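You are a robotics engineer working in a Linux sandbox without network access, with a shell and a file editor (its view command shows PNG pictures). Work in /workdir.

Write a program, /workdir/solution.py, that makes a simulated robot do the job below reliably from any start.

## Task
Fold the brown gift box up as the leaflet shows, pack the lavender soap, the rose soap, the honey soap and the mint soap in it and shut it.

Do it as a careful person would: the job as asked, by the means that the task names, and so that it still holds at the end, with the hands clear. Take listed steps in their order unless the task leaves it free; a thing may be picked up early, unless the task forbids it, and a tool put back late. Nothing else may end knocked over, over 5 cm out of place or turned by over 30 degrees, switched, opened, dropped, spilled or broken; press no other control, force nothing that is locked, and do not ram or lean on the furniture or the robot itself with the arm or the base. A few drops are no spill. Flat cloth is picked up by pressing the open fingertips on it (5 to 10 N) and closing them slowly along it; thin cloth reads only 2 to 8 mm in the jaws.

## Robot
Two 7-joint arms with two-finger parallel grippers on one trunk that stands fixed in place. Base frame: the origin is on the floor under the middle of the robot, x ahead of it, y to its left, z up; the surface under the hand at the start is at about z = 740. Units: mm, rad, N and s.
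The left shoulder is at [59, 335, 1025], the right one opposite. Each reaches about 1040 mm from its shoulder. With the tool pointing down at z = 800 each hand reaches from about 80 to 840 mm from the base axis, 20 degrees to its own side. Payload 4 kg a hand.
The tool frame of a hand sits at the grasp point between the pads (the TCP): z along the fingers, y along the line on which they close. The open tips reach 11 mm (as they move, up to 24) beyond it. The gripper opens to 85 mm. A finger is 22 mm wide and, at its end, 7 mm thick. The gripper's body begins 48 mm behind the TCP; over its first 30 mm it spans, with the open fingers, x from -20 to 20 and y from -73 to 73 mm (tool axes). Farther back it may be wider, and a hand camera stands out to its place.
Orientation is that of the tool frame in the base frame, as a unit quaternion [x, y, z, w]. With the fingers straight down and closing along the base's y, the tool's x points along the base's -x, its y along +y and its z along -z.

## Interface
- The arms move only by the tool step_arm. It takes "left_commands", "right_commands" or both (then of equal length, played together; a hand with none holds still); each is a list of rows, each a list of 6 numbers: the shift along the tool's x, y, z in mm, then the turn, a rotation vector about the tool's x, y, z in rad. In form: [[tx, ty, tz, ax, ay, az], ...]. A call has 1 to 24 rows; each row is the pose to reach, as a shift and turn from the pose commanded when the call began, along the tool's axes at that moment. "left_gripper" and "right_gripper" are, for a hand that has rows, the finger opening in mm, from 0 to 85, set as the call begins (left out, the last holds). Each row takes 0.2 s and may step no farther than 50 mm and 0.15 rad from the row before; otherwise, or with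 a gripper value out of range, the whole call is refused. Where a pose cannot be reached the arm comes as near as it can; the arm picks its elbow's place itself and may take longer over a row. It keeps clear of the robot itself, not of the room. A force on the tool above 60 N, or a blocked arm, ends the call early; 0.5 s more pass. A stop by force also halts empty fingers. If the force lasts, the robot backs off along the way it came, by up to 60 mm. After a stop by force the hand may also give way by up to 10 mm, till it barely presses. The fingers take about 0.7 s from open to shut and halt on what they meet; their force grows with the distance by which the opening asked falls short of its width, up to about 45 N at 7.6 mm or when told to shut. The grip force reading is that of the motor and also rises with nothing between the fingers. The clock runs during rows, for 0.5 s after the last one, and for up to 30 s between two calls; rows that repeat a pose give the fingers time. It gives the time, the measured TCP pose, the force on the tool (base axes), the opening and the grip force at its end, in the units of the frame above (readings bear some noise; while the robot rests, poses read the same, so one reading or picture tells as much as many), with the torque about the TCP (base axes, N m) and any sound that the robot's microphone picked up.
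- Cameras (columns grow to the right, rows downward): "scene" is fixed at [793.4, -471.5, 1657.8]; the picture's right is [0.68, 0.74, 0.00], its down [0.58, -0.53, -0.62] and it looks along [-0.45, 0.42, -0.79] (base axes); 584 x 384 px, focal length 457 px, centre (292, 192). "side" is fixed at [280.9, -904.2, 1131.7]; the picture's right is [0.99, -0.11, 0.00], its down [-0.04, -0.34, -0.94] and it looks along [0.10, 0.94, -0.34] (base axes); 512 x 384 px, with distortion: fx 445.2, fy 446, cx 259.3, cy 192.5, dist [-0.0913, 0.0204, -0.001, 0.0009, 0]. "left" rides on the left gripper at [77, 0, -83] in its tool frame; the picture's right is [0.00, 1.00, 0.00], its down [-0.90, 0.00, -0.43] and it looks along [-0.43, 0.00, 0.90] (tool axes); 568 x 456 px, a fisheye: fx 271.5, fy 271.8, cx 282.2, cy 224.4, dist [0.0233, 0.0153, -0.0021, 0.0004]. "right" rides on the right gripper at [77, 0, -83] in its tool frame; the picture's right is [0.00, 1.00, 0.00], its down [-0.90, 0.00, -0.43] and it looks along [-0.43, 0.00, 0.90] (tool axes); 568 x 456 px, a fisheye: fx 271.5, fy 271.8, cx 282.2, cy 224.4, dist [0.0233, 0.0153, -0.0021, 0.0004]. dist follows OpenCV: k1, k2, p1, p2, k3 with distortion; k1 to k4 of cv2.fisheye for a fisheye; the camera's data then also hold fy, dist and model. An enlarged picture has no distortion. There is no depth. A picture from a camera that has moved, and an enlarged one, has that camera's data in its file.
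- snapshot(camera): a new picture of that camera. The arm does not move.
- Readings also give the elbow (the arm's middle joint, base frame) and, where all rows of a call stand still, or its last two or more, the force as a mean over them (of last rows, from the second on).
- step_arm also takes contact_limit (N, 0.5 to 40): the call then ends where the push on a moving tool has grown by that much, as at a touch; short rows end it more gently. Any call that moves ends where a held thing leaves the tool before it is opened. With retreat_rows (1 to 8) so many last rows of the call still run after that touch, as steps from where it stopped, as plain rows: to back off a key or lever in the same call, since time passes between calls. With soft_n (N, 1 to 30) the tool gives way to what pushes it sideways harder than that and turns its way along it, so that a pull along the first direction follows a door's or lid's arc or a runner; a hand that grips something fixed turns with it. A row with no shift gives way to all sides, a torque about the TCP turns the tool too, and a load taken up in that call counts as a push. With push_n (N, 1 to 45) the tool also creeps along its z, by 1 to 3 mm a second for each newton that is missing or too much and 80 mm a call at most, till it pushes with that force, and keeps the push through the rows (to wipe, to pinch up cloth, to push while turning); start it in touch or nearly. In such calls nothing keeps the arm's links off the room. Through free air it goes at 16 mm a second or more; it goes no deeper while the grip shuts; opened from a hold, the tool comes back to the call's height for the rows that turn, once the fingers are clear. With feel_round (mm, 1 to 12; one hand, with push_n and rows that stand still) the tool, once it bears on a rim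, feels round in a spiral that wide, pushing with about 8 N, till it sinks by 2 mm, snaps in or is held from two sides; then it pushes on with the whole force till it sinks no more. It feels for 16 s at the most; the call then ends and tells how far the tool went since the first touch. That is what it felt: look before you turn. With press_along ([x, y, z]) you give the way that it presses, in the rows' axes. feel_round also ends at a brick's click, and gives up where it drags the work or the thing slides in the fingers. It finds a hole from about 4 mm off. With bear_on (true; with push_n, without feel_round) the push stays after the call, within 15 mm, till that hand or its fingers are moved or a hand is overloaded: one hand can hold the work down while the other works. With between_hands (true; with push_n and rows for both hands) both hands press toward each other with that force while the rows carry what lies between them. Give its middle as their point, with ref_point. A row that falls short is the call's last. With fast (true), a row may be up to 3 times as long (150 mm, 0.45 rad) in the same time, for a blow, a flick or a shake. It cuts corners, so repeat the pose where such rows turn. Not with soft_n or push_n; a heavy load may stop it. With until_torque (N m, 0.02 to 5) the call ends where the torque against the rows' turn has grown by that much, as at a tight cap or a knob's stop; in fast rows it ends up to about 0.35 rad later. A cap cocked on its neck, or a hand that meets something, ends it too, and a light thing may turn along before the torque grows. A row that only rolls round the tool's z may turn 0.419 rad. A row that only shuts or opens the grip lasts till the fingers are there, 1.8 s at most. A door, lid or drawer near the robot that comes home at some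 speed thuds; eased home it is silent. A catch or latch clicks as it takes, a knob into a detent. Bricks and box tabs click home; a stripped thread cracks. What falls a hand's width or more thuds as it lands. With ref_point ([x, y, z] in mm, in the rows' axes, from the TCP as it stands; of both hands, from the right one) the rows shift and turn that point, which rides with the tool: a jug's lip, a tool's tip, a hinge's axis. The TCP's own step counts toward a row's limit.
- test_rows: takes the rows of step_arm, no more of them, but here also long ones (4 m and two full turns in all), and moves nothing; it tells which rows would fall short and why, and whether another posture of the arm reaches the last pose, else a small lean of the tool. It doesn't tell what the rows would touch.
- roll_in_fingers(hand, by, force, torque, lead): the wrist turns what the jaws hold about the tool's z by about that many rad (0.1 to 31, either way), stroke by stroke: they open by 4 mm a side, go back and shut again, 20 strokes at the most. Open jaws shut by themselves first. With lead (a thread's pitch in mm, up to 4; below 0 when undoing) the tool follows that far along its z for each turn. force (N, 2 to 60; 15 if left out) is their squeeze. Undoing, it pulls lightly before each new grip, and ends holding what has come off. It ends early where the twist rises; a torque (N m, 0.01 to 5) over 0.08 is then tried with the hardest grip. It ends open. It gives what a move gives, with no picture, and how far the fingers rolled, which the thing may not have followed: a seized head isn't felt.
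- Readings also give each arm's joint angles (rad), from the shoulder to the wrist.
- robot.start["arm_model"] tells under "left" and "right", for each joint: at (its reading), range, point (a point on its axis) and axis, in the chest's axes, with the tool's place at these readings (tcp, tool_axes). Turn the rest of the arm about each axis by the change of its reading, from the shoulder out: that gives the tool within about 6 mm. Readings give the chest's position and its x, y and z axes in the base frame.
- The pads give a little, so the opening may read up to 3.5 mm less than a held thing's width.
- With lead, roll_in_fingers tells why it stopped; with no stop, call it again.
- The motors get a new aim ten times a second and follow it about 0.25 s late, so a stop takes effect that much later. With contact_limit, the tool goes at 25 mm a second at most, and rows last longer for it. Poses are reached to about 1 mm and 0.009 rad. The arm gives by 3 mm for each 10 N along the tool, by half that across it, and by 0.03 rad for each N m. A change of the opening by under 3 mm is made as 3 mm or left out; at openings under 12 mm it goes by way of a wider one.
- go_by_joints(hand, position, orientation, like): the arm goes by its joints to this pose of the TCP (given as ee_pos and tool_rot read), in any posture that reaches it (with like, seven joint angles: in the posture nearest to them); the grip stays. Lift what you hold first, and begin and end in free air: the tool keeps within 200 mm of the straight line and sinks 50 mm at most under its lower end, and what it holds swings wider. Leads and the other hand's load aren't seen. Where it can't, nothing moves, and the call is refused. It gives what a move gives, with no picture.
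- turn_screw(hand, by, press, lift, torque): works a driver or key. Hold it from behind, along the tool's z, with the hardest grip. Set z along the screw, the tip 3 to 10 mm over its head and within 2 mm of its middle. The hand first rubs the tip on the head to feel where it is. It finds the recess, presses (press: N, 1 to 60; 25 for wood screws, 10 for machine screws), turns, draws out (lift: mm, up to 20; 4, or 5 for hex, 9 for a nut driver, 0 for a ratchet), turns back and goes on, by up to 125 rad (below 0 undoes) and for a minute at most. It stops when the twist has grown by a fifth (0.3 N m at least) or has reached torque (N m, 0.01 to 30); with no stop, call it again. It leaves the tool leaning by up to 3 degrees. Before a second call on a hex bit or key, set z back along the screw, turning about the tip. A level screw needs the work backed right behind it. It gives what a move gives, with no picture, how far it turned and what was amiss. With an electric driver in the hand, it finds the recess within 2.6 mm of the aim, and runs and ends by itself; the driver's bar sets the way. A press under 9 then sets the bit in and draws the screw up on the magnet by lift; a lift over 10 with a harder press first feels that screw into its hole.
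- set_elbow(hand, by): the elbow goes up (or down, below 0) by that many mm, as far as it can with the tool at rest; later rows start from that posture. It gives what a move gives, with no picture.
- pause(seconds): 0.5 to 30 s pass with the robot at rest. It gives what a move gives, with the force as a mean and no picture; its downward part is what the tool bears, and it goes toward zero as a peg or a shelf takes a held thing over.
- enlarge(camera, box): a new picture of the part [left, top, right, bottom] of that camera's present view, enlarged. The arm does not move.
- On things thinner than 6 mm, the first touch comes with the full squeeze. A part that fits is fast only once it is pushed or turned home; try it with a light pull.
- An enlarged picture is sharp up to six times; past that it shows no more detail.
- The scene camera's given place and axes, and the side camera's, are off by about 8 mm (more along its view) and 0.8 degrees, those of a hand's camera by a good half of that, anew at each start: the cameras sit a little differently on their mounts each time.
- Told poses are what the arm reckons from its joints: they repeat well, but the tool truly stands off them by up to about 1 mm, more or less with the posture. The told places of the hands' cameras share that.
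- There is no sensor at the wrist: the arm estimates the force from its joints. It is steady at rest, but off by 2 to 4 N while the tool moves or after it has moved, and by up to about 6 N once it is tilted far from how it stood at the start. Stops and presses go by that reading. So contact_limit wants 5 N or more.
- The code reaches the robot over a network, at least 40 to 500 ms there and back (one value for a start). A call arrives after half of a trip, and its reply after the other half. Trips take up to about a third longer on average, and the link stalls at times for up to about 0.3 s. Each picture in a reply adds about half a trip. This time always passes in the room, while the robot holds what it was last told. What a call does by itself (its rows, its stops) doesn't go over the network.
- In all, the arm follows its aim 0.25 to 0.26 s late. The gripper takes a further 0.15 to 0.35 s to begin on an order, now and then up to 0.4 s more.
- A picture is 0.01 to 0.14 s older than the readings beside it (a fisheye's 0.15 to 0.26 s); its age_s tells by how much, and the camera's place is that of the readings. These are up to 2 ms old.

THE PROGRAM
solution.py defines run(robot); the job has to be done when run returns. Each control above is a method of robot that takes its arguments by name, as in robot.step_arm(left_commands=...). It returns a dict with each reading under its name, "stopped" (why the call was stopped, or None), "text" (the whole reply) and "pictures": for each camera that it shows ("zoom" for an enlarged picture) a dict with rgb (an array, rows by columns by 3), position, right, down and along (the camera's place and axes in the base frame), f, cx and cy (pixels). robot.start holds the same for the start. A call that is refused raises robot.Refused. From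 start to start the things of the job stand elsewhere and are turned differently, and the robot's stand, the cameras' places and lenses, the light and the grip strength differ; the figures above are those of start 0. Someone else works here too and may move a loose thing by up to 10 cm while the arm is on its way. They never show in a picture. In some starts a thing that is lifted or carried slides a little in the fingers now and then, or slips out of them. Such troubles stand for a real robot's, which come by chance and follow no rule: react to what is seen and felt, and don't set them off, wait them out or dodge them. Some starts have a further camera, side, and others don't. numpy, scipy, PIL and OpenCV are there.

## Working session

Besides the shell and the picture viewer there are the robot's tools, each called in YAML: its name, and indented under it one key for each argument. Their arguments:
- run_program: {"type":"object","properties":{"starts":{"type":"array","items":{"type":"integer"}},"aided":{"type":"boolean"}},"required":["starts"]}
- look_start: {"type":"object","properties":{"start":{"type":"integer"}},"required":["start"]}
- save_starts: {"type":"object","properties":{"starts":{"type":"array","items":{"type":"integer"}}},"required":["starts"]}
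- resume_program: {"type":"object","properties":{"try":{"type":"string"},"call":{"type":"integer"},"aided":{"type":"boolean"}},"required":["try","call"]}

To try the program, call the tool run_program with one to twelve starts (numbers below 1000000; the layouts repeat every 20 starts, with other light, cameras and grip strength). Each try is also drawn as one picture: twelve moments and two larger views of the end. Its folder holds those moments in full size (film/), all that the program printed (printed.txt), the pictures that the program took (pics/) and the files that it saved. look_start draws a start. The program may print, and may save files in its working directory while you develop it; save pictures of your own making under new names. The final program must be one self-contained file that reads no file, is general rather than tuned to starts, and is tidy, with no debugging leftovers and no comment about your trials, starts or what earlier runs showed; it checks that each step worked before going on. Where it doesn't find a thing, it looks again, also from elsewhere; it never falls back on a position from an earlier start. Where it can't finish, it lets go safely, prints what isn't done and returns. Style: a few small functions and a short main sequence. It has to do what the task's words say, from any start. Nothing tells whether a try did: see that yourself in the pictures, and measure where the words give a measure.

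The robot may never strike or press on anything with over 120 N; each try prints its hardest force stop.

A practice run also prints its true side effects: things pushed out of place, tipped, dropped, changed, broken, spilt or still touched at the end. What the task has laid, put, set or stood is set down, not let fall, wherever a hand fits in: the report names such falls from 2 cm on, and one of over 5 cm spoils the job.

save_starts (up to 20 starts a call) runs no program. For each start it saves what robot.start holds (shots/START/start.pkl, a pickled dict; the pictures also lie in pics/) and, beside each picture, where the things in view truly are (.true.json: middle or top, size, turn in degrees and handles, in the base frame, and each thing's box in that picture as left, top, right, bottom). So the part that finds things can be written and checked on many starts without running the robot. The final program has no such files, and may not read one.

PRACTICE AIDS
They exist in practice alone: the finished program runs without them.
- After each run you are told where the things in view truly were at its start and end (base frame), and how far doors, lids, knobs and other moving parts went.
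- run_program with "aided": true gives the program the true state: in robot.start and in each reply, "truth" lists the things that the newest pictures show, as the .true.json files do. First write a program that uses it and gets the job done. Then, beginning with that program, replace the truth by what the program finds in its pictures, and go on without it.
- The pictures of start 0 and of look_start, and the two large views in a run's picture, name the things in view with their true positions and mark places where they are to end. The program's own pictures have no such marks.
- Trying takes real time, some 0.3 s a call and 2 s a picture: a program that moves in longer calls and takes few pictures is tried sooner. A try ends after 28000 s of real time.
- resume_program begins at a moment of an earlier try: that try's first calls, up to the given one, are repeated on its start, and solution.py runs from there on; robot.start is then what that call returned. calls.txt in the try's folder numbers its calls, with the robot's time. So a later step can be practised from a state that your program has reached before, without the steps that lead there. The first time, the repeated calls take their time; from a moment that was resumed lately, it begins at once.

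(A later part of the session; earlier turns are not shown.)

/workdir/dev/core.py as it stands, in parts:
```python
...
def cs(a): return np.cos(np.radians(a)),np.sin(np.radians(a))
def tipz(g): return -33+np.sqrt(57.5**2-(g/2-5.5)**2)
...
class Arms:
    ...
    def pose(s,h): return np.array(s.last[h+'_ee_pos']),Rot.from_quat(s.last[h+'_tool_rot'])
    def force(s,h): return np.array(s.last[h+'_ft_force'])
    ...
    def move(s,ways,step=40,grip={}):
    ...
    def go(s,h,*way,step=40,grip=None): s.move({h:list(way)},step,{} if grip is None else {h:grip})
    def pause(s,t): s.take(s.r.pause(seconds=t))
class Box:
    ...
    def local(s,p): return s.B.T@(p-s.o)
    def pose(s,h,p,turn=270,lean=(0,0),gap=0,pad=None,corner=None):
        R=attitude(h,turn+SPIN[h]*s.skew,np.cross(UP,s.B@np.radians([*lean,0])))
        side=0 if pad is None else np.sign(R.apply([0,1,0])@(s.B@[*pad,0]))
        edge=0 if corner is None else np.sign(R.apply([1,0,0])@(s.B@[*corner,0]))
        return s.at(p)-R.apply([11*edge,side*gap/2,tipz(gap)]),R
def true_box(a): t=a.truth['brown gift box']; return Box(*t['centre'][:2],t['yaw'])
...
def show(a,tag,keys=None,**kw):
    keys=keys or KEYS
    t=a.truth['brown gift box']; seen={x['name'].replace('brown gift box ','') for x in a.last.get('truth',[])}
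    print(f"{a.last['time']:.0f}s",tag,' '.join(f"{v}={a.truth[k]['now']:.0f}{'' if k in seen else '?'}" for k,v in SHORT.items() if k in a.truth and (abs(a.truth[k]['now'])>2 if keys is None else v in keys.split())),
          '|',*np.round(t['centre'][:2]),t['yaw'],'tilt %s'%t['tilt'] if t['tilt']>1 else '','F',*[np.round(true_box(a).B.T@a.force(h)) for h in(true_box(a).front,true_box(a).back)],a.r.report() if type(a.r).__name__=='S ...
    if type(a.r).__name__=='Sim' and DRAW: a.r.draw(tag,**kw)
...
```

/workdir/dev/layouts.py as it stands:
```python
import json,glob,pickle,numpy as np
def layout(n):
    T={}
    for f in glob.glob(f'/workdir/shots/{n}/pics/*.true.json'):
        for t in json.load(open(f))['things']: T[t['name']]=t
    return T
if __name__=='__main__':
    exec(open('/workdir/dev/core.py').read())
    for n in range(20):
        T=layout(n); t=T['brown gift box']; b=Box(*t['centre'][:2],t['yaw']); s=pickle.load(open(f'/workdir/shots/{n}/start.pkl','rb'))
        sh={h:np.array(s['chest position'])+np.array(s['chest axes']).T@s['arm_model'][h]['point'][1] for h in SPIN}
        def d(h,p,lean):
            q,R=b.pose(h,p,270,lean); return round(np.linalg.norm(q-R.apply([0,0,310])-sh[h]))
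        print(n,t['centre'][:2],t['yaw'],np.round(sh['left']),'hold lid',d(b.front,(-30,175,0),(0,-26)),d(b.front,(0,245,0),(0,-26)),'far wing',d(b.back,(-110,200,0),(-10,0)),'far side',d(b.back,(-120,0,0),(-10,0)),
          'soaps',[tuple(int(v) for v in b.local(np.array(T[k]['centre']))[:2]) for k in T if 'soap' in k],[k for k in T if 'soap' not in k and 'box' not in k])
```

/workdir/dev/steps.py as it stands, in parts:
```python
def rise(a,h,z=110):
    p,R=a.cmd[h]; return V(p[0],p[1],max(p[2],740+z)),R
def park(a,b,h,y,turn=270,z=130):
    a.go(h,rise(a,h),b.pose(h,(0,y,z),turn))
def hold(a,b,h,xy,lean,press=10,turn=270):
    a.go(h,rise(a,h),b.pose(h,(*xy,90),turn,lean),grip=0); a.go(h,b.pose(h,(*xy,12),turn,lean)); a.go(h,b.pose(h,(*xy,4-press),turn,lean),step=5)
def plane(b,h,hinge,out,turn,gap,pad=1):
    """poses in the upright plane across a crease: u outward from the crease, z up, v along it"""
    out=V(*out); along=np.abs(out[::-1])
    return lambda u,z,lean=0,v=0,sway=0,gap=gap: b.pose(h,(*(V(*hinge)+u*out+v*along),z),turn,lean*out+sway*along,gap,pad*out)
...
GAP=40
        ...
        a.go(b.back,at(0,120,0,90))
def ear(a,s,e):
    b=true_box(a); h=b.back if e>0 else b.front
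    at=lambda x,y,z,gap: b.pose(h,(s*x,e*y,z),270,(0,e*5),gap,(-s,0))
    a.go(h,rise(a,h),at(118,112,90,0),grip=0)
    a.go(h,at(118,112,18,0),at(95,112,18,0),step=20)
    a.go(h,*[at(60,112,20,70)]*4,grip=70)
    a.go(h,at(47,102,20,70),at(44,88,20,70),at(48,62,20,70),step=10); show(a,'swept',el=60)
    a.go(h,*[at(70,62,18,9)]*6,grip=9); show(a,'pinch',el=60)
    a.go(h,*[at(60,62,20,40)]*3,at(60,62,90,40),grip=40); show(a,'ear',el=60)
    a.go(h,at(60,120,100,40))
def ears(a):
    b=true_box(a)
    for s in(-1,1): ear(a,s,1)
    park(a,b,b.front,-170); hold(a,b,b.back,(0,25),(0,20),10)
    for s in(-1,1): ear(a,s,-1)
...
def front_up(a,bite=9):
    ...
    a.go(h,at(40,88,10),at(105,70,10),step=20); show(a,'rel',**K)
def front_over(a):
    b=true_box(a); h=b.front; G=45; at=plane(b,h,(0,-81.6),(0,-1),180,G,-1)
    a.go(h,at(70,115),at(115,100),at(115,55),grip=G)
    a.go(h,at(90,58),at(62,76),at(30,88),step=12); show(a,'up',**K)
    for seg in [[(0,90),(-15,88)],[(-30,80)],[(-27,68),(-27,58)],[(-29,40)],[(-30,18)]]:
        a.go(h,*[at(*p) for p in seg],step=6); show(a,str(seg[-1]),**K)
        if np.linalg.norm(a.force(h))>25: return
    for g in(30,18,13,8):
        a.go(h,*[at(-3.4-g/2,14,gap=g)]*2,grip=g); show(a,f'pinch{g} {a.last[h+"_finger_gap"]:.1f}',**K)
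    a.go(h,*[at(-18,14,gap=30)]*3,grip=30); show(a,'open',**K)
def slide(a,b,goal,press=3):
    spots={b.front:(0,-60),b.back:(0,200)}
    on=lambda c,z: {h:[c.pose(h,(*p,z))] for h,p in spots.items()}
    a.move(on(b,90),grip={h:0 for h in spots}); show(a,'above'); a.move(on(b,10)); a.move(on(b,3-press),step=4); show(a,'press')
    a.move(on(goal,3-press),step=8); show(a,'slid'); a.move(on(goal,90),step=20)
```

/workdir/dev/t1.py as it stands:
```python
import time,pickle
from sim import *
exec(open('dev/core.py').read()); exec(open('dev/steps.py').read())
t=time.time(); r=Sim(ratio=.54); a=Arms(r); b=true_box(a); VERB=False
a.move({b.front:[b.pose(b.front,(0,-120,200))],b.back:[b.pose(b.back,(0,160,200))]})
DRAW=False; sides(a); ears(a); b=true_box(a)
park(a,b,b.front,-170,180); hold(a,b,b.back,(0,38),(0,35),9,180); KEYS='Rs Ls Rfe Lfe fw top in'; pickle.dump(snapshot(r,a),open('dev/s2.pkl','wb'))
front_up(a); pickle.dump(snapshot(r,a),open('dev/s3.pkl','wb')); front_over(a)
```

View /workdir/pics/leaf.png

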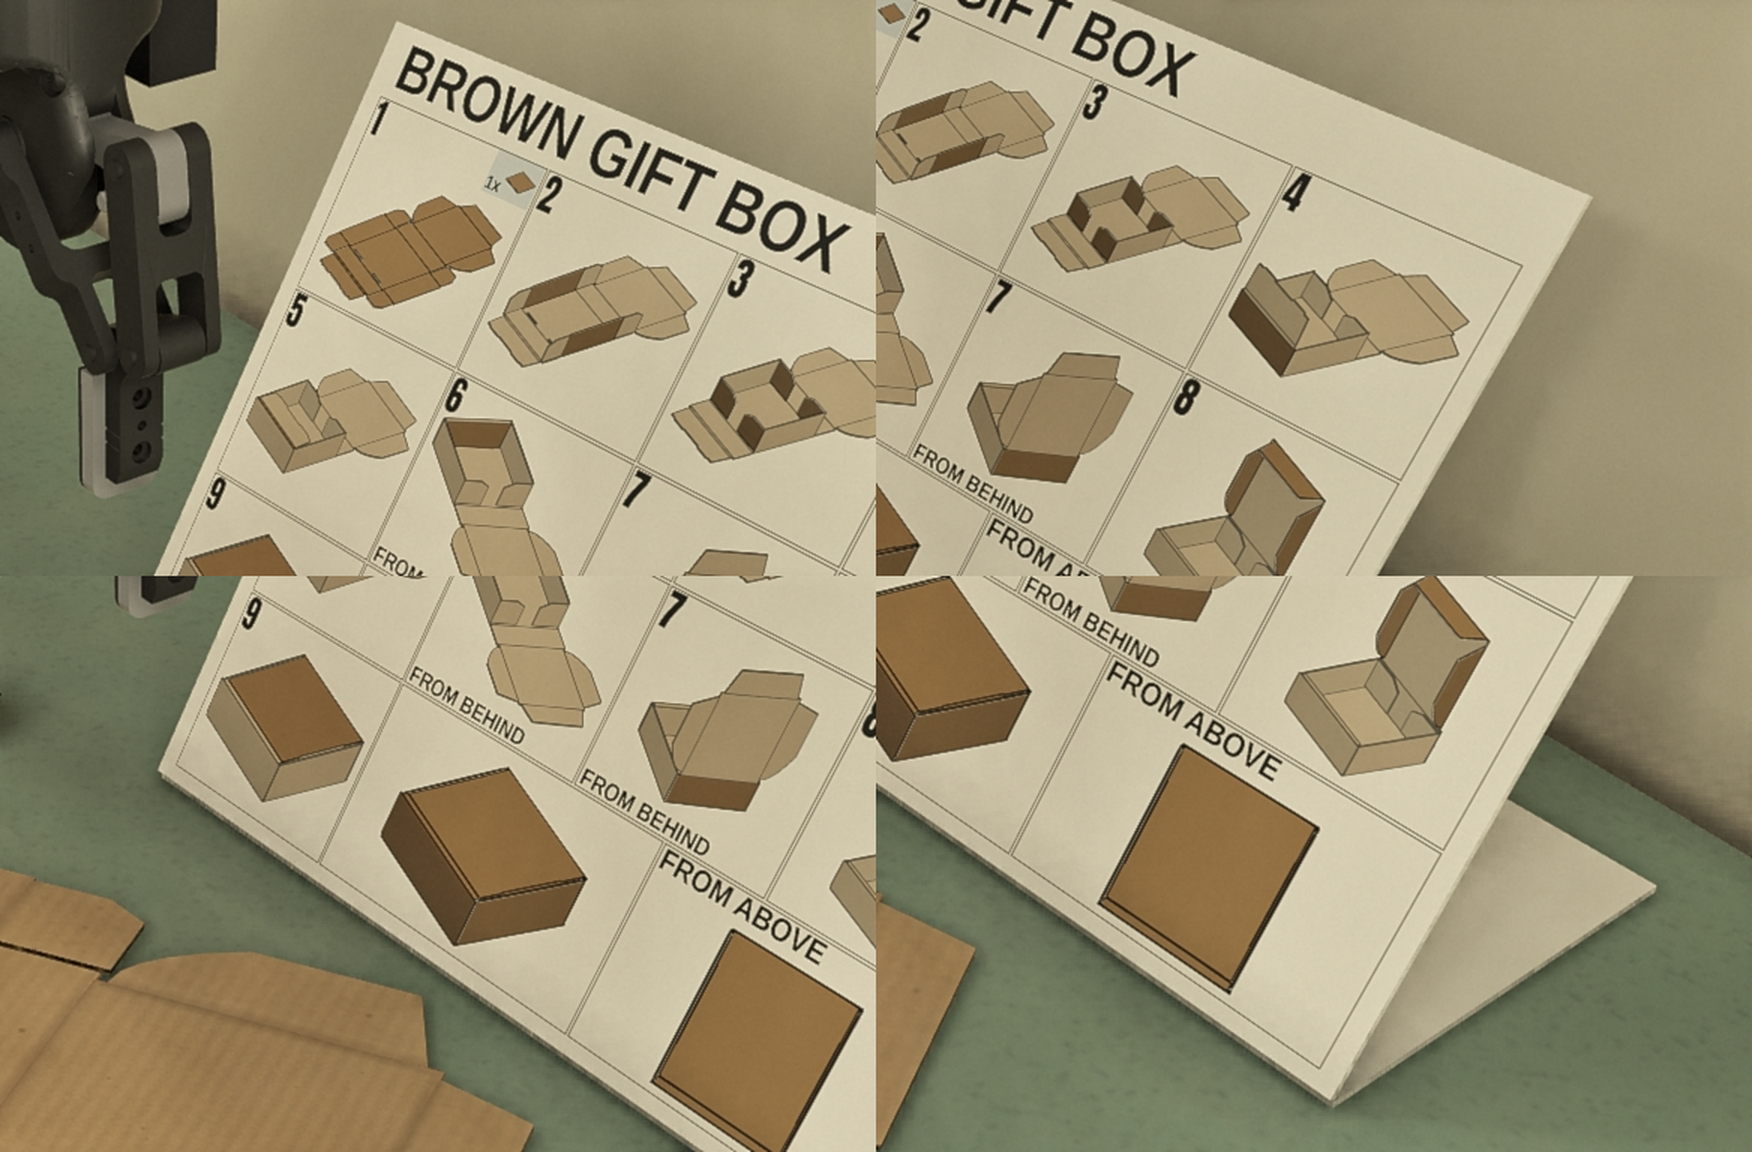

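```bash
cd /workdir && python dev/layouts.py; cat shots/0/pics/*scene.true.json | python -m json.tool | head -120
```

```text
0 [520.0, 71.0] 173.0 [  59.  336. 1025.] hold lid 571 577 far wing 632 far side 744 soaps [(216, -352), (69, -355), (95, 358), (39, 480)] []
1 [503.0, 82.0] -172.0 [  57.  334. 1025.] hold lid 554 578 far wing 685 far side 764 soaps [(21, -282), (-200, -207), (4, 418), (118, 398)] []
2 [564.0, 49.0] 170.0 [  60.  335. 1025.] hold lid 618 620 far wing 656 far side 767 soaps [(138, -254), (-47, -338), (-205, 372), (61, 437)] []
3 [459.0, 27.0] 171.0 [  60.  335. 1025.] hold lid 544 558 far wing 555 far side 668 soaps [(71, -327), (-65, -414), (-136, 405), (-247, 413)] []
4 [556.0, 10.0] 174.0 [  59.  335. 1025.] hold lid 634 645 far wing 659 far side 752 soaps [(150, -313), (114, -224), (63, 394), (-129, 444)] []
5 [415.0, -32.0] -180.0 [  61.  335. 1025.] hold lid 552 586 far wing 538 far side 617 soaps [(143, -308), (-173, -245), (85, 462), (-190, 381)] []
6 [440.0, -4.0] -163.0 [  60.  335. 1025.] hold lid 549 596 far wing 631 far side 673 soaps [(-72, -290), (-189, -195), (81, 411), (245, 234)] []
7 [605.0, -7.0] -170.0 [  59.  335. 1025.] hold lid 686 714 far wing 761 far side 804 soaps [(25, -255), (-81, -287), (283, 264), (13, 402)] []
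8 [385.0, -134.0] -27.0 [  61.  335. 1025.] hold lid 425 472 far wing 675 far side 733 soaps [(167, 537), (162, 386), (-353, -89), (-105, -262)] []
9 [612.0, 56.0] 162.0 [  58.  335. 1025.] hold lid 655 643 far wing 670 far side 799 soaps [(66, -338), (185, -296), (-280, 195), (69, 400)] []
10 [571.0, 63.0] 158.0 [  57.  334. 1025.] hold lid 615 600 far wing 612 far side 754 soaps [(76, -336), (215, -280), (-115, 382), (-185, 205)] []
11 [498.0, 64.0] 149.0 [  58.  335. 1025.] hold lid 548 527 far wing 502 far side 668 soaps [(217, -154), (-10, -327), (-183, 357), (-275, 297)] []
12 [536.0, 161.0] 155.0 [  64.  334. 1025.] hold lid 532 505 far wing 597 far side 764 soaps [(-123, -227), (115, -207), (-54, 412), (-148, 360)] []
13 [482.0, -54.0] -24.0 [  61.  335. 1025.] hold lid 550 595 far wing 712 far side 745 soaps [(183, 177), (179, 270), (-190, -206), (-227, -314)] []
14 [522.0, -46.0] -153.0 [  59.  335. 1025.] hold lid 638 691 far wing 731 far side 726 soaps [(-35, -283), (-228, -318), (183, 269), (231, 95)] []
15 [514.0, 32.0] 161.0 [  59.  335. 1025.] hold lid 584 580 far wing 566 far side 698 soaps [(76, -315), (4, -257), (-74, 381), (-158, 301)] []
16 [474.0, -105.0] -179.0 [  60.  335. 1025.] hold lid 646 681 far wing 584 far side 634 soaps [(-12, -402), (112, -282), (-151, 323), (142, 364)] []
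17 [426.0, 122.0] -149.0 [  57.  334. 1025.] hold lid 466 514 far wing 718 far side 756 soaps [(-237, -28), (-174, -162), (161, 398), (252, 215)] []
18 [413.0, 78.0] -158.0 [  59.  335. 1025.] hold lid 478 524 far wing 655 far side 709 soaps [(-118, -260), (-213, -170), (38, 441), (156, 379)] []
19 [454.0, -37.0] -1.0 [  61.  335. 1025.] hold lid 537 562 far wing 593 far side 685 soaps [(-75, 429), (-197, 218), (-25, -338), (100, -278)] []
{
    "time_s": 0.0,
    "things": [
        {
            "name": "brown gift box",
            "centre": [
                520.0,
                71.0,
                741.0
            ],
            "size": [
                153.0,
                163.0,
                3.0
            ],
            "yaw": 173.0,
            "tilt": 0,
            "foot_top_z": [
                740.0,
                743.0
            ],
            "box": [
                335,
                207,
                430,
                286
            ]
        },
        {
            "name": "lavender soap",
            "centre": [
                348.0,
                447.0,
                749.0
            ],
            "size": [
                55.0,
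                40.0,
                19.0
            ],
            "yaw": -146.0,
            "tilt": 0,
            "foot_top_z": [
                740.0,
                759.0
            ],
            "box": [
                412,
                121,
                433,
                137
            ]
        },
        {
            "name": "brown gift box inside",
            "top": [
                520.0,
                69.0,
                743.0
            ],
            "size": [
                126.0,
                126.0
            ],
            "yaw": 173.0
        },
        {
            "name": "rose soap",
            "centre": [
                494.0,
                432.0,
                749.0
            ],
            "size": [
                55.0,
                40.0,
                19.0
            ],
            "yaw": -138.0,
            "tilt": 0,
            "foot_top_z": [
                740.0,
                759.0
            ],
            "box": [
                451,
                152,
                475,
                168
            ]
        },
        {
            "name": "honey soap",
            "centre": [
                382.0,
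                -273.0,
                749.0
            ],
            "size": [
                55.0,
                40.0,
                19.0
            ],
            "yaw": -62.0,
            "tilt": 0,
            "foot_top_z": [
                740.0,
                759.0
            ],
            "box": [
                217,
                278,
                244,
                308
            ]
        },
        {
            "name": "mint soap",
            "centre": [
                422.0,
```

```bash
cd /workdir && python - <<'E'
import re
s=open('dev/steps.py').read()
a=s.index('def ear(a,s,e):'); b=s.index('def ears(a):')
s=s[:a]+'''def ear(a,s,e):
    b=true_box(a); h=b.back if e>0 else b.front
    at=lambda x,y,z,gap: b.pose(h,(s*x,e*y,z),270,(0,e*5),gap,(-s,0))
    a.go(h,rise(a,h),at(118,112,90,0),grip=0)
    a.go(h,at(118,112,18,0),at(95,112,18,0),step=20)
    a.go(h,*[at(60,112,20,70)]*4,grip=70)
    a.go(h,at(47,102,20,70),at(44,88,20,70),at(48,62,20,70),at(52,58,20,70),step=10); show(a,'swept',el=60)
    a.go(h,at(38,58,22,70),at(38,58,90,70),step=20); show(a,'ear',el=60)
    a.go(h,at(60,120,100,70))
'''+s[b:]
a=s.index('def front_over(a):'); b=s.index('def slide(')
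s=s[:a]+'''def front_over(a):
    b=true_box(a); h=b.front; G=55; at=plane(b,h,(0,-81.6),(0,-1),180,G,-1)
    a.go(h,at(70,115,10),at(125,100,25),at(112,34,25),grip=G)
    a.go(h,*[at(94*cs(t)[0]+13,94*cs(t)[1],l) for t,l in((25,25),(40,25),(55,15),(70,5),(85,0))],step=12); show(a,'up',**K)
    for seg in [[(0,92),(-15,90),(-36,80)],[(-25,70),(-25,56)],[(-27,40)],[(-30,18)]]:
        a.go(h,*[at(*p) for p in seg],step=6); show(a,str(seg[-1]),**K)
        if np.linalg.norm(a.force(h))>25: return
    for g in(30,18,13,8):
        a.go(h,*[at(-3.4-g/2,14,gap=g)]*2,grip=g); show(a,f'pinch{g} {a.last[h+"_finger_gap"]:.1f}',**K)
    a.go(h,*[at(-18,14,gap=30)]*3,grip=30); show(a,'open',**K)
    a.go(h,at(-18,90,gap=30),step=15); show(a,'out',**K)
def resync(a):
    a.move({h:[(a.cmd[h][0]+[0,0,60],a.cmd[h][1])] for h in SPIN}); a.cmd={h:a.pose(h) for h in SPIN}
'''+s[b:]
open('dev/steps.py','w').write(s)
E
sed -i 's/(0,35),9,180/(0,35),14,180/' dev/t1.py; cd /workdir && time PYTHONPATH=dev python dev/t1.py; sed -n 30,34p runs/015_start0/calls.txt
```

```text
30 78.0 s pause
31 80.2 s step_arm
32 81.5 s step_arm
33 83.5 s step_arm
34 85.3 s step_armTraceback (most recent call last):
  File "/workdir/dev/t1.py", line 2, in <module>
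    from sim import *
  File "/workdir/dev/sim.py", line 2, in <module>
    import numpy as np, mujoco, cv2
ModuleNotFoundError: No module named 'cv2'

real	0m0.245s
user	0m0.297s
sys	0m0.012s
```

```bash
cd /workdir && echo $PYTHONPATH; time python dev/t1.py
```

```text
20s bite  | 520.0 71.0 173.0  F [-0.  0. 51.] [19. -1.  7.] 
23s lift Rs=42 | 522.0 71.0 173.3  F [-2.  0. 51.] [16.  0. 10.] 
31s over Rs=130 Rfe=-5 | 522.0 71.0 173.3  F [-2.  0. 51.] [6. 0. 8.] 
41s done Rs=75 | 522.0 71.0 173.4  F [-2.  0. 51.] [-0. -0. -0.] 
49s bite Rs=75 | 522.0 71.0 173.4  F [-1.  0. 51.] [-19.   1.   7.] 
52s lift Rs=75 Ls=41 | 519.0 71.0 173.1  F [ 1. -0. 51.] [-16.   1.   9.] 
60s over Rs=75 Ls=130 Lfe=-5 | 519.0 71.0 173.1  F [ 1.  0. 51.] [-6.  0.  8.] 
70s done Rs=75 Ls=75 | 519.0 71.0 173.0  F [ 1.  0. 51.] [ 0.  0. -0.] 
78s swept Rs=75 Ls=74 Lbe=139 | 518.0 71.0 172.8  F [ 2.  1. 51.] [1. 1. 0.] 
80s ear Rs=75 Ls=75 Lbe=71 | 518.0 71.0 172.8  F [ 2.  1. 51.] [ 0.  0. -0.] 
88s swept Rs=72 Ls=75 Rbe=138 Lbe=71 | 519.0 71.0 172.9  F [ 1.  1. 51.] [-1.  1.  0.] 
90s ear Rs=75 Ls=75 Rbe=71 Lbe=71 | 519.0 71.0 172.9  F [ 1.  1. 51.] [-0. -0. -0.] 
104s swept Rs=75 Ls=75 Lfe=138 Rbe=70 Lbe=71 | 519.0 71.0 172.8  F [ 1. -1.  0.] [ 0. -0. 41.] 
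105s ear Rs=75 Ls=75 Lfe=71 Rbe=70 Lbe=71 | 519.0 71.0 172.8  F [ 0.  0. -0.] [ 0. -0. 41.] 
114s swept Rs=74 Ls=75 Rfe=138 Lfe=71 Rbe=70 Lbe=71 | 519.0 71.0 172.7  F [-1. -1.  1.] [ 0. -0. 41.] 
115s ear Rs=75 Ls=75 Rfe=71 Lfe=71 Rbe=70 Lbe=71 | 519.0 71.0 172.7  F [-0. -0. -0.] [ 0. -1. 41.] 
131s bite Rs=75 Ls=75 Rfe=71 Lfe=71 fw=0 top=-0 in=-0 | 519.0 72.0 172.6  F [  0. -13.  11.] [-0.  2. 48.] 
133s roll Rs=75 Ls=75 Rfe=71 Lfe=71 fw=2 top=4 in=3 | 519.0 71.0 172.5  F [ -0. -11.   2.] [-0.  3. 48.] 
135s yaw Rs=75 Ls=75 Rfe=71 Lfe=71 fw=4 top=3 in=2 | 519.0 71.0 172.5  F [-0. -8.  0.] [ 0.  3. 48.] 
136s level Rs=75 Ls=75 Rfe=71 Lfe=71 fw=5 top=3 in=3 | 519.0 71.0 172.5  F [ 1. -5. -0.] [ 0.  3. 48.] 
137s up15 Rs=75 Ls=75 Rfe=71 Lfe=71 fw=11 top=7 in=6 | 519.0 71.0 172.5  F [ 0. -4. -1.] [ 0.  3. 48.] 
139s up30 Rs=75 Ls=75 Rfe=71 Lfe=71 fw=25 top=7 in=6 | 519.0 71.0 172.5  F [-0. -3. -0.] [ 0.  3. 48.] 
140s up50 Rs=74 Ls=74 Rfe=73 Lfe=73 fw=46 top=6 in=5 | 519.0 71.0 172.5  F [-0. -2. -0.] [ 0.  3. 48.] 
141s up70 Rs=73 Ls=73 Rfe=81 Lfe=81 fw=66 top=6 in=5 | 519.0 71.0 172.4  F [-0. -2. -0.] [ 0.  3. 48.] 
143s up85 Rs=73 Ls=73 Rfe=87 Lfe=87 fw=81 top=4 in=4 | 519.0 71.0 172.4  F [-0. -2.  0.] [ 0.  2. 48.] 
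144s rel Rs=75 Ls=75 Rfe=72 Lfe=72 fw=39 top=-0 in=-0 | 519.0 71.0 172.4  F [0. 0. 0.] [ 0.  2. 48.] 
149s up Rs=73 Ls=73 Rfe=87 Lfe=87 fw=81 top=5 in=4 | 519.0 71.0 172.3  F [-0. -2.  0.] [ 0.  2. 48.] 
152s (-36, 80) Rs=76 Ls=76 Rfe=106 Lfe=106 fw=93 top=43 in=10 | 519.0 71.0 172.3  F [-1. -3.  3.] [ 0.  2. 48.] 
154s (-25, 56) Rs=87 Ls=87 Rfe=94 Lfe=94 fw=87 top=80 in=9 | 519.0 71.0 172.3  F [-0.  0.  5.] [ 0.  2. 48.] 
155s (-27, 40) Rs=90 Ls=90 Rfe=90 Lfe=90 fw=89 top=99 in=16 | 519.0 71.0 172.3  F [-0.  0. 11.] [ 0.  2. 48.] 
157s (-30, 18) Rs=90 Ls=90 Rfe=90 Lfe=90 fw=89 top=97 in=47 | 519.0 71.0 172.3  F [0. 3. 3.] [ 0.  1. 48.] 
158s pinch30 30.3 Rs=90 Ls=90 Rfe=90 Lfe=90 fw=89 top=96 in=65 | 519.0 71.0 172.3  F [-0.  4.  1.] [ 0.  1. 48.] 
159s pinch18 18.3 Rs=90 Ls=90 Rfe=90 Lfe=90 fw=89 top=95 in=74 | 519.0 71.0 172.3  F [-0.  4. -0.] [ 0.  1. 48.] 
160s pinch13 13.5 Rs=90 Ls=90 Rfe=90 Lfe=90 fw=89 top=97 in=78 | 519.0 71.0 172.3  F [-0.  2. -0.] [ 0.  1. 48.] 
161s pinch8 9.8 Rs=89 Ls=89 Rfe=90 Lfe=90 fw=90 top=90 in=90 | 519.0 71.0 172.3  F [ 0. -1. -1.] [ 0.  1. 48.] 
162s open Rs=89 Ls=89 Rfe=90 Lfe=90 fw=90 top=90 in=90 | 519.0 71.0 172.2  F [0. 0. 0.] [ 0.  1. 48.] 
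164s out Rs=89 Ls=89 Rfe=90 Lfe=90 fw=90 top=90 in=90 | 519.0 71.0 172.2  F [ 0.  0. -0.] [ 0.  1. 48.] 
real	0m29.034s
user	0m29.092s
sys	0m0.076s
```

```bash
cd /workdir && cat > dev/r1.py <<'E'
def run(robot):
    global KEYS
    a=Arms(robot); a.pause(.5); resync(a); b=true_box(a)
    park(a,b,b.back,150); hold(a,b,b.front,(0,-12),(0,-26),12)
    ears(a); b=true_box(a)
    park(a,b,b.front,-170,180); hold(a,b,b.back,(0,38),(0,35),14,180)
    KEYS='Rs Ls Rfe Lfe fw top in'
    front_up(a)
    if a.truth['front wall']['now']>20: front_over(a)
E
cat dev/core.py dev/steps.py dev/r1.py > solution.py
```

```text
(no output)
```

resume_program:
  try: "015_start0"
  call: 31
  aided: true

```text
start 0: the program ran to its end; ended at 171 s after 51 calls; force stops 0; side effects: gift box is still touched; picture: runs/021_start0/film.png
truly, at the start (base frame, mm): brown gift box middle [520.0, 71.0, 741.0], turned 173.0 degrees; lavender soap middle [348.0, 447.0, 749.0], turned -146.0 degrees; brown gift box inside top [520.0, 69.0, 743.0], turned 173.0 degrees; rose soap middle [494.0, 432.0, 749.0], turned -138.0 degrees; honey soap middle [382.0, -273.0, 749.0], turned -62.0 degrees; mint soap middle [422.0, -401.0, 749.0], turned 173.0 degrees; brown gift box lid middle [496.0, -137.0, 741.0], turned to 0.0 degrees (shut 90.0, open 0.0); brown gift box left lid wing middle [586.0, -151.0, 741.0], turned to 0.0 degrees (shut 90.0, open 0.0); brown gift box back wall middle [507.0, -35.0, 741.0], turned to -0.0 degrees (shut 90.0, open 0.0); brown gift box left back ear middle [609.0, -47.0, 741.0], turned to 0.0 degrees (shut 90.0, open 0.0); brown gift box lid flap middle [484.0, -233.0, 741.0], turned to 0.0 degrees (shut 90.0, open 0.0);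 brown gift box right lid wing middle [404.0, -129.0, 741.0], turned to 0.0 degrees (shut 90.0, open 0.0); brown gift box inner wall middle [539.0, 235.0, 741.0], turned to 0.0 degrees (shut 90.0, open 0.0); brown gift box wall top middle [535.0, 206.0, 741.0], turned to -0.0 degrees (shut 90.0, open 0.0); brown gift box right back ear middle [406.0, -23.0, 741.0], turned to 0.0 degrees (shut 90.0, open 0.0); brown gift box front wall middle [532.0, 178.0, 741.0], turned to -0.0 degrees (shut 90.0, open 0.0)
truly, at the end (base frame, mm): brown gift box middle [460.0, 105.0, 741.0], turned 177.0 degrees; lavender soap middle [348.0, 447.0, 749.0], turned -146.0 degrees; brown gift box inside top [460.0, 103.0, 743.0], turned 177.0 degrees; rose soap middle [494.0, 432.0, 749.0], turned -138.0 degrees; honey soap middle [382.0, -273.0, 749.0], turned -62.0 degrees; mint soap middle [422.0, -401.0, 749.0], turned 173.0 degrees; brown gift box back wall middle [453.0, -2.0, 742.0], turned to 0.0 degrees (shut 90.0, open 0.0); brown gift box right back ear middle [395.0, 23.0, 775.0], turned to 74.6 degrees (shut 90.0, open 0.0); brown gift box left back ear middle [515.0, 15.0, 775.0], turned to 73.1 degrees (shut 90.0, open 0.0); brown gift box inner wall middle [469.0, 269.0, 742.0], turned to 0.0 degrees (shut 90.0, open 0.0); brown gift box right side middle [374.0, 110.0, 765.0], turned to 68.7 degrees (shut 90.0, open 0.0); brown gift box wall top middle [468.0, 241.0, 742.0], turned to -0.0 degrees (shut 90.0, open 0.0); brown gift box left side middle [545.0, 100.0, 765.0], turned to 68.8 degrees (shut 90.0, open 0.0); brown gift box front wall middle [466.0, 212.0, 742.0], turned to 0.0 degrees (shut 90.0, open 0.0); brown gift box left front ear middle [524.0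, 189.0, 775.0], turned to 71.7 degrees (shut 90.0, open 0.0); brown gift box right front ear middle [405.0, 196.0, 775.0], turned to 70.6 degrees (shut 90.0, open 0.0)
truly, parts that move: brown gift box lid turns from 90 (shut) to 0 (open) degrees: 0 at the start, 0 to 0 on the way, 0 at the end; brown gift box left lid wing turns from 90 (shut) to 0 (open) degrees: 0 at the start, 0 to 0 on the way, 0 at the end; brown gift box back wall turns from 90 (shut) to 0 (open) degrees: -0 at the start, -0 to -0 on the way, 0 at the end; brown gift box left back ear turns from 90 (shut) to 0 (open) degrees: 0 at the start, 0 to 140.3 on the way, 73.1 at the end; brown gift box lid flap turns from 90 (shut) to 0 (open) degrees: 0 at the start, 0 to 0 on the way, 0 at the end; brown gift box right lid wing turns from 90 (shut) to 0 (open) degrees: 0 at the start, 0 to 0 on the way, 0 at the end; brown gift box inner wall turns from 90 (shut) to 0 (open) degrees: 0 at the start, 0 to 0 on the way, 0 at the end; brown gift box wall top turns from 90 (shut) to 0 (open) degrees: -0 at the start, -0 to -0 on the way, -0 at the end
96s swept Rs=79 Ls=77 Lbe=140 | 457.0 103.0 176.0  F [ 8. -3. 33.] [ 1. -1.  0.] 
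98s ear Rs=79 Ls=68 Lbe=73 | 457.0 103.0 176.0  F [ 8. -3. 32.] [-1. -1. -2.] 
109s swept Rs=79 Ls=68 Rbe=141 Lbe=73 | 457.0 102.0 176.0  F [ 8. -3. 33.] [-0. -0. -1.] 
111s ear Rs=69 Ls=68 Rbe=75 Lbe=73 | 457.0 102.0 176.0  F [ 8. -3. 33.] [-0. -2. -3.] 
128s swept Rs=69 Ls=79 Lfe=142 Rbe=75 Lbe=73 | 458.0 104.0 176.0  F [ 2. -0.  1.] [ 5.  5. 20.] 
130s ear Rs=69 Ls=69 Lfe=72 Rbe=75 Lbe=73 | 458.0 104.0 176.0  F [-1. -1.  2.] [ 5.  5. 20.] 
139s swept Rs=80 Ls=69 Rfe=139 Lfe=72 Rbe=75 Lbe=73 | 458.0 104.0 176.0  F [-1. -1.  3.] [ 4.  3. 20.] 
141s ear Rs=69 Ls=69 Rfe=71 Lfe=72 Rbe=75 Lbe=73 | 459.0 104.0 176.0  F [1. 0. 0.] [ 4.  4. 20.] 
158s bite Rs=69 Ls=69 Rfe=71 Lfe=72 fw=-0 top=-0 in=-0 | 459.0 104.0 177.0  F [ 1. -8. 13.] [ 5.  5. 27.] 
160s roll Rs=69 Ls=69 Rfe=71 Lfe=72 fw=0 top=-0 in=0 | 459.0 104.0 177.0  F [-0.  1.  6.] [ 5.  5. 27.] 
161s yaw Rs=69 Ls=69 Rfe=71 Lfe=72 fw=0 top=-0 in=0 | 459.0 104.0 177.0  F [ 1. -1.  5.] [ 4.  5. 27.] 
163s level Rs=69 Ls=69 Rfe=71 Lfe=72 fw=0 top=-0 in=0 | 459.0 104.0 177.0  F [ 0. -1.  2.] [ 4.  5. 27.] 
164s up15 Rs=69 Ls=69 Rfe=71 Lfe=72 fw=0 top=-0 in=0 | 459.0 104.0 177.0  F [-0.  1.  2.] [ 4.  5. 27.] 
165s up30 Rs=69 Ls=69 Rfe=71 Lfe=72 fw=0 top=-0 in=0 | 459.0 104.0 177.0  F [ 1. -0.  2.] [ 4.  5. 27.] 
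167s up50 Rs=69 Ls=69 Rfe=71 Lfe=72 fw=0 top=-0 in=0 | 459.0 104.0 177.0  F [ 1. -1.  3.] [ 4.  4. 26.] 
168s up70 Rs=69 Ls=69 Rfe=71 Lfe=72 fw=0 top=-0 in=0 | 459.0 105.0 177.0  F [ 1. -0.  2.] [ 4.  4. 26.] 
169s up85 Rs=69 Ls=69 Rfe=71 Lfe=72 fw=0 top=-0 in=0 | 460.0 105.0 177.0  F [ 1. -1.  2.] [ 4.  4. 26.] 
171s rel Rs=69 Ls=69 Rfe=71 Lfe=72 fw=0 top=-0 in=0 | 460.0 105.0 177.0  F [-1.  0.  2.] [ 4.  4. 27.]
```

```bash
cd /workdir && tail -24 runs/021_start0/calls.txt | tr '\n' ';'; cat > dev/r1.py <<'E'
def tip(a,b,h,gap,out):
    p,R=a.pose(h); side=np.sign(R.apply([0,1,0])@(b.B@[*out,0])); return b.local(p+R.apply([0,side*gap/2,tipz(gap)]))
def run(robot):
    global KEYS
    a=Arms(robot); a.pause(.5); resync(a); b=true_box(a)
    hold(a,b,b.back,(0,38),(0,35),16,180)
    KEYS='fw top in'; h=b.front; L=107
    at=plane(b,h,(0,-81.6),(0,-1),180,GAP)
    for lean,bite in((8,9),(8,6),(3,9)):
        a.go(h,rise(a,h,30),at(L+9,30,lean),grip=GAP); a.go(h,at(L+9,8,lean))
        for u,z in[(L+9,1.5),(L+9,-.5),(L-bite,-.5),(L-bite,2),(L-bite,5),(L-bite,9),(L-bite,13),(L+9,13)]:
            a.go(h,at(u,z,lean),step=4); show(a,f'{lean} cmd {-81.6-u:.1f} {z} got {tip(a,b,h,GAP,(0,-1))[1:]}')
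E
cat dev/core.py dev/steps.py dev/r1.py > solution.py
```

```text
59 130.7 s step_arm;60 133.5 s step_arm;61 135.3 s step_arm;62 136.8 s step_arm;63 139.1 s step_arm;64 140.8 s step_arm;65 141.9 s step_arm;66 145.1 s step_arm;67 149.1 s step_arm;68 150.2 s step_arm;69 151.8 s step_arm;70 153.8 s step_arm;71 154.9 s step_arm;72 156.1 s step_arm;73 157.8 s step_arm;74 159.8 s step_arm;75 161.2 s step_arm;76 162.9 s step_arm;77 163.9 s step_arm;78 165.2 s step_arm;79 166.6 s step_arm;80 168.0 s step_arm;81 169.3 s step_arm;82 171.1 s step_arm;
```

resume_program:
  try: "021_start0"
  call: 66
  aided: true

```text
start 0: the program ran to its end; ended at 188 s after 35 calls; force stops 0; side effects: gift box is still touched; picture: runs/022_start0/film.png
truly, at the start (base frame, mm): brown gift box middle [520.0, 71.0, 741.0], turned 173.0 degrees; lavender soap middle [348.0, 447.0, 749.0], turned -146.0 degrees; brown gift box inside top [520.0, 69.0, 743.0], turned 173.0 degrees; rose soap middle [494.0, 432.0, 749.0], turned -138.0 degrees; honey soap middle [382.0, -273.0, 749.0], turned -62.0 degrees; mint soap middle [422.0, -401.0, 749.0], turned 173.0 degrees; brown gift box lid middle [496.0, -137.0, 741.0], turned to 0.0 degrees (shut 90.0, open 0.0); brown gift box left lid wing middle [586.0, -151.0, 741.0], turned to 0.0 degrees (shut 90.0, open 0.0); brown gift box back wall middle [507.0, -35.0, 741.0], turned to -0.0 degrees (shut 90.0, open 0.0); brown gift box left back ear middle [609.0, -47.0, 741.0], turned to 0.0 degrees (shut 90.0, open 0.0); brown gift box lid flap middle [484.0, -233.0, 741.0], turned to 0.0 degrees (shut 90.0, open 0.0); brown gift box right lid wing middle [404.0, -129.0, 741.0], turned to 0.0 degrees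 (shut 90.0, open 0.0); brown gift box inner wall middle [539.0, 235.0, 741.0], turned to 0.0 degrees (shut 90.0, open 0.0); brown gift box wall top middle [535.0, 206.0, 741.0], turned to -0.0 degrees (shut 90.0, open 0.0); brown gift box right back ear middle [406.0, -23.0, 741.0], turned to 0.0 degrees (shut 90.0, open 0.0); brown gift box front wall middle [532.0, 178.0, 741.0], turned to -0.0 degrees (shut 90.0, open 0.0)
truly, at the end (base frame, mm): brown gift box middle [460.0, 96.0, 741.0], turned 176.0 degrees; lavender soap middle [348.0, 447.0, 749.0], turned -146.0 degrees; brown gift box inside top [460.0, 94.0, 743.0], turned 176.0 degrees; rose soap middle [494.0, 432.0, 749.0], turned -138.0 degrees; honey soap middle [382.0, -273.0, 749.0], turned -62.0 degrees; mint soap middle [422.0, -401.0, 749.0], turned 173.0 degrees; brown gift box inner wall middle [470.0, 260.0, 743.0], turned to 1.3 degrees (shut 90.0, open 0.0); brown gift box wall top middle [469.0, 232.0, 742.0], turned to 1.2 degrees (shut 90.0, open 0.0); brown gift box back wall middle [453.0, -11.0, 741.0], turned to 0.0 degrees (shut 90.0, open 0.0); brown gift box right back ear middle [395.0, 14.0, 775.0], turned to 74.4 degrees (shut 90.0, open 0.0); brown gift box left back ear middle [515.0, 6.0, 775.0], turned to 72.9 degrees (shut 90.0, open 0.0); brown gift box front wall middle [467.0, 203.0, 742.0], turned to 0.2 degrees (shut 90.0, open 0.0); brown gift box right side middle [374.0, 101.0, 765.0], turned to 68.7 degrees (shut 90.0, open 0.0); brown gift box left side middle [546.0, 91.0, 765.0], turned to 68.8 degrees (shut 90.0, open 0.0); brown gift box right front ear middle [406.0, 188.0, 775.0], turned to 70.5 degrees (shut 90.0, open 0.0); brown gift box left front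 ear middle [525.0, 179.0, 775.0], turned to 71.6 degrees (shut 90.0, open 0.0)
truly, parts that move: brown gift box lid turns from 90 (shut) to 0 (open) degrees: 0 at the start, 0 to 0 on the way, -0 at the end; brown gift box left lid wing turns from 90 (shut) to 0 (open) degrees: 0 at the start, 0 to 0 on the way, 0 at the end; brown gift box back wall turns from 90 (shut) to 0 (open) degrees: -0 at the start, -0 to -0 on the way, 0 at the end; brown gift box left back ear turns from 90 (shut) to 0 (open) degrees: 0 at the start, 0 to 140.3 on the way, 72.9 at the end; brown gift box lid flap turns from 90 (shut) to 0 (open) degrees: 0 at the start, 0 to 0 on the way, 0 at the end; brown gift box right lid wing turns from 90 (shut) to 0 (open) degrees: 0 at the start, 0 to 0 on the way, 0 at the end; brown gift box inner wall turns from 90 (shut) to 0 (open) degrees: 0 at the start, 0 to 6.4 on the way, 1.3 at the end; brown gift box wall top turns from 90 (shut) to 0 (open) degrees: -0 at the start, -0.1 to 6.5 on the way, 1.2 at the end
=0 top=-0 in=-0 | 459.0 104.0 177.0  F [  1. -14.   6.] [ 5.  5. 30.] 
161s 8 cmd -179.6 2 got [-187.5    2.5] fw=0 top=1 in=1 | 459.0 104.0 177.0  F [  0. -14.   4.] [ 5.  5. 30.] 
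162s 8 cmd -179.6 5 got [-187.     5.7] fw=-0 top=3 in=3 | 459.0 104.0 177.0  F [  1. -14.   4.] [ 5.  6. 30.] 
163s 8 cmd -179.6 9 got [-186.7    9.1] fw=-0 top=5 in=5 | 459.0 104.0 177.0  F [  0. -12.   4.] [ 4.  5. 30.] 
164s 8 cmd -179.6 13 got [-186.2   13.2] fw=1 top=6 in=6 | 459.0 104.0 177.0  F [ -0. -10.   4.] [ 4.  5. 30.] 
166s 8 cmd -197.6 13 got [-197.5   12.8] fw=0 top=1 in=1 | 459.0 104.0 177.0  F [ 1. -1.  3.] [ 4.  5. 30.] 
168s 8 cmd -197.6 1.5 got [-197.2    1.6] fw=0 top=1 in=1 | 460.0 104.0 177.0  F [ 0. -0.  3.] [ 4.  4. 29.] 
169s 8 cmd -197.6 -0.5 got [-197.9    0.2] fw=0 top=1 in=1 | 460.0 104.0 177.0  F [ 0. -0.  4.] [ 4.  4. 29.] 
171s 8 cmd -182.6 -0.5 got [-188.4    0.3] fw=0 top=1 in=1 | 460.0 105.0 177.0  F [  1. -11.   6.] [ 4.  4. 29.] 
172s 8 cmd -182.6 2 got [-188.4    2.2] fw=2 top=1 in=1 | 460.0 105.0 177.0  F [  0. -11.   4.] [ 4.  4. 29.] 
172s 8 cmd -182.6 5 got [-188.3    4.9] fw=3 top=1 in=1 | 460.0 104.0 177.0  F [  1. -11.   3.] [ 4.  4. 29.] 
173s 8 cmd -182.6 9 got [-187.7    8.9] fw=3 top=3 in=2 | 460.0 104.0 177.0  F [  2. -10.   4.] [ 4.  4. 29.] 
174s 8 cmd -182.6 13 got [-187.2   12.9] fw=4 top=4 in=4 | 460.0 104.0 177.0  F [ 1. -9.  3.] [ 3.  4. 29.] 
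176s 8 cmd -197.6 13 got [-197.8   13.6] fw=0 top=1 in=1 | 460.0 104.0 177.0  F [ 0. -2.  2.] [ 3.  4. 29.] 
179s 3 cmd -197.6 1.5 got [-197.9    1.2] fw=0 top=1 in=1 | 460.0 105.0 177.0  F [-0. -0.  2.] [ 3.  3. 29.] 
180s 3 cmd -197.6 -0.5 got [-197.8    0.3] fw=0 top=-0 in=0 | 460.0 105.0 177.0  F [-0. -1.  3.] [ 3.  3. 28.] 
181s 3 cmd -179.6 -0.5 got [-188.6    0.2] fw=0 top=-0 in=0 | 460.0 105.0 177.0  F [  1. -15.   5.] [ 3.  4. 28.] 
   NOTE ['stopped in row 1 (left hand): the held thing left the tool; the commanded pose is now the measured one']
183s 3 cmd -179.6 2 got [-188.2    2.4] fw=0 top=1 in=1 | 460.0 104.0 177.0  F [-1. -0.  2.] [1. 1. 2.] 
184s 3 cmd -179.6 5 got [-180.3    4.9] fw=1 top=1 in=1 | 460.0 96.0 176.0  F [ 0. -3.  3.] [-0.  2.  2.] 
185s 3 cmd -179.6 9 got [-179.7    8.4] fw=3 top=1 in=1 | 460.0 96.0 176.0  F [-0. -4.  2.] [-0.  2.  2.] 
186s 3 cmd -179.6 13 got [-179.5   12.8] fw=0 top=1 in=1 | 460.0 96.0 176.0  F [-0. -0.  1.] [-0.  1.  2.] 
188s 3 cmd -197.6 13 got [-197.3   13.3] fw=0 top=1 in=1 | 460.0 96.0 176.0  F [-0. -0.  2.] [-0.  1.  2.]
```

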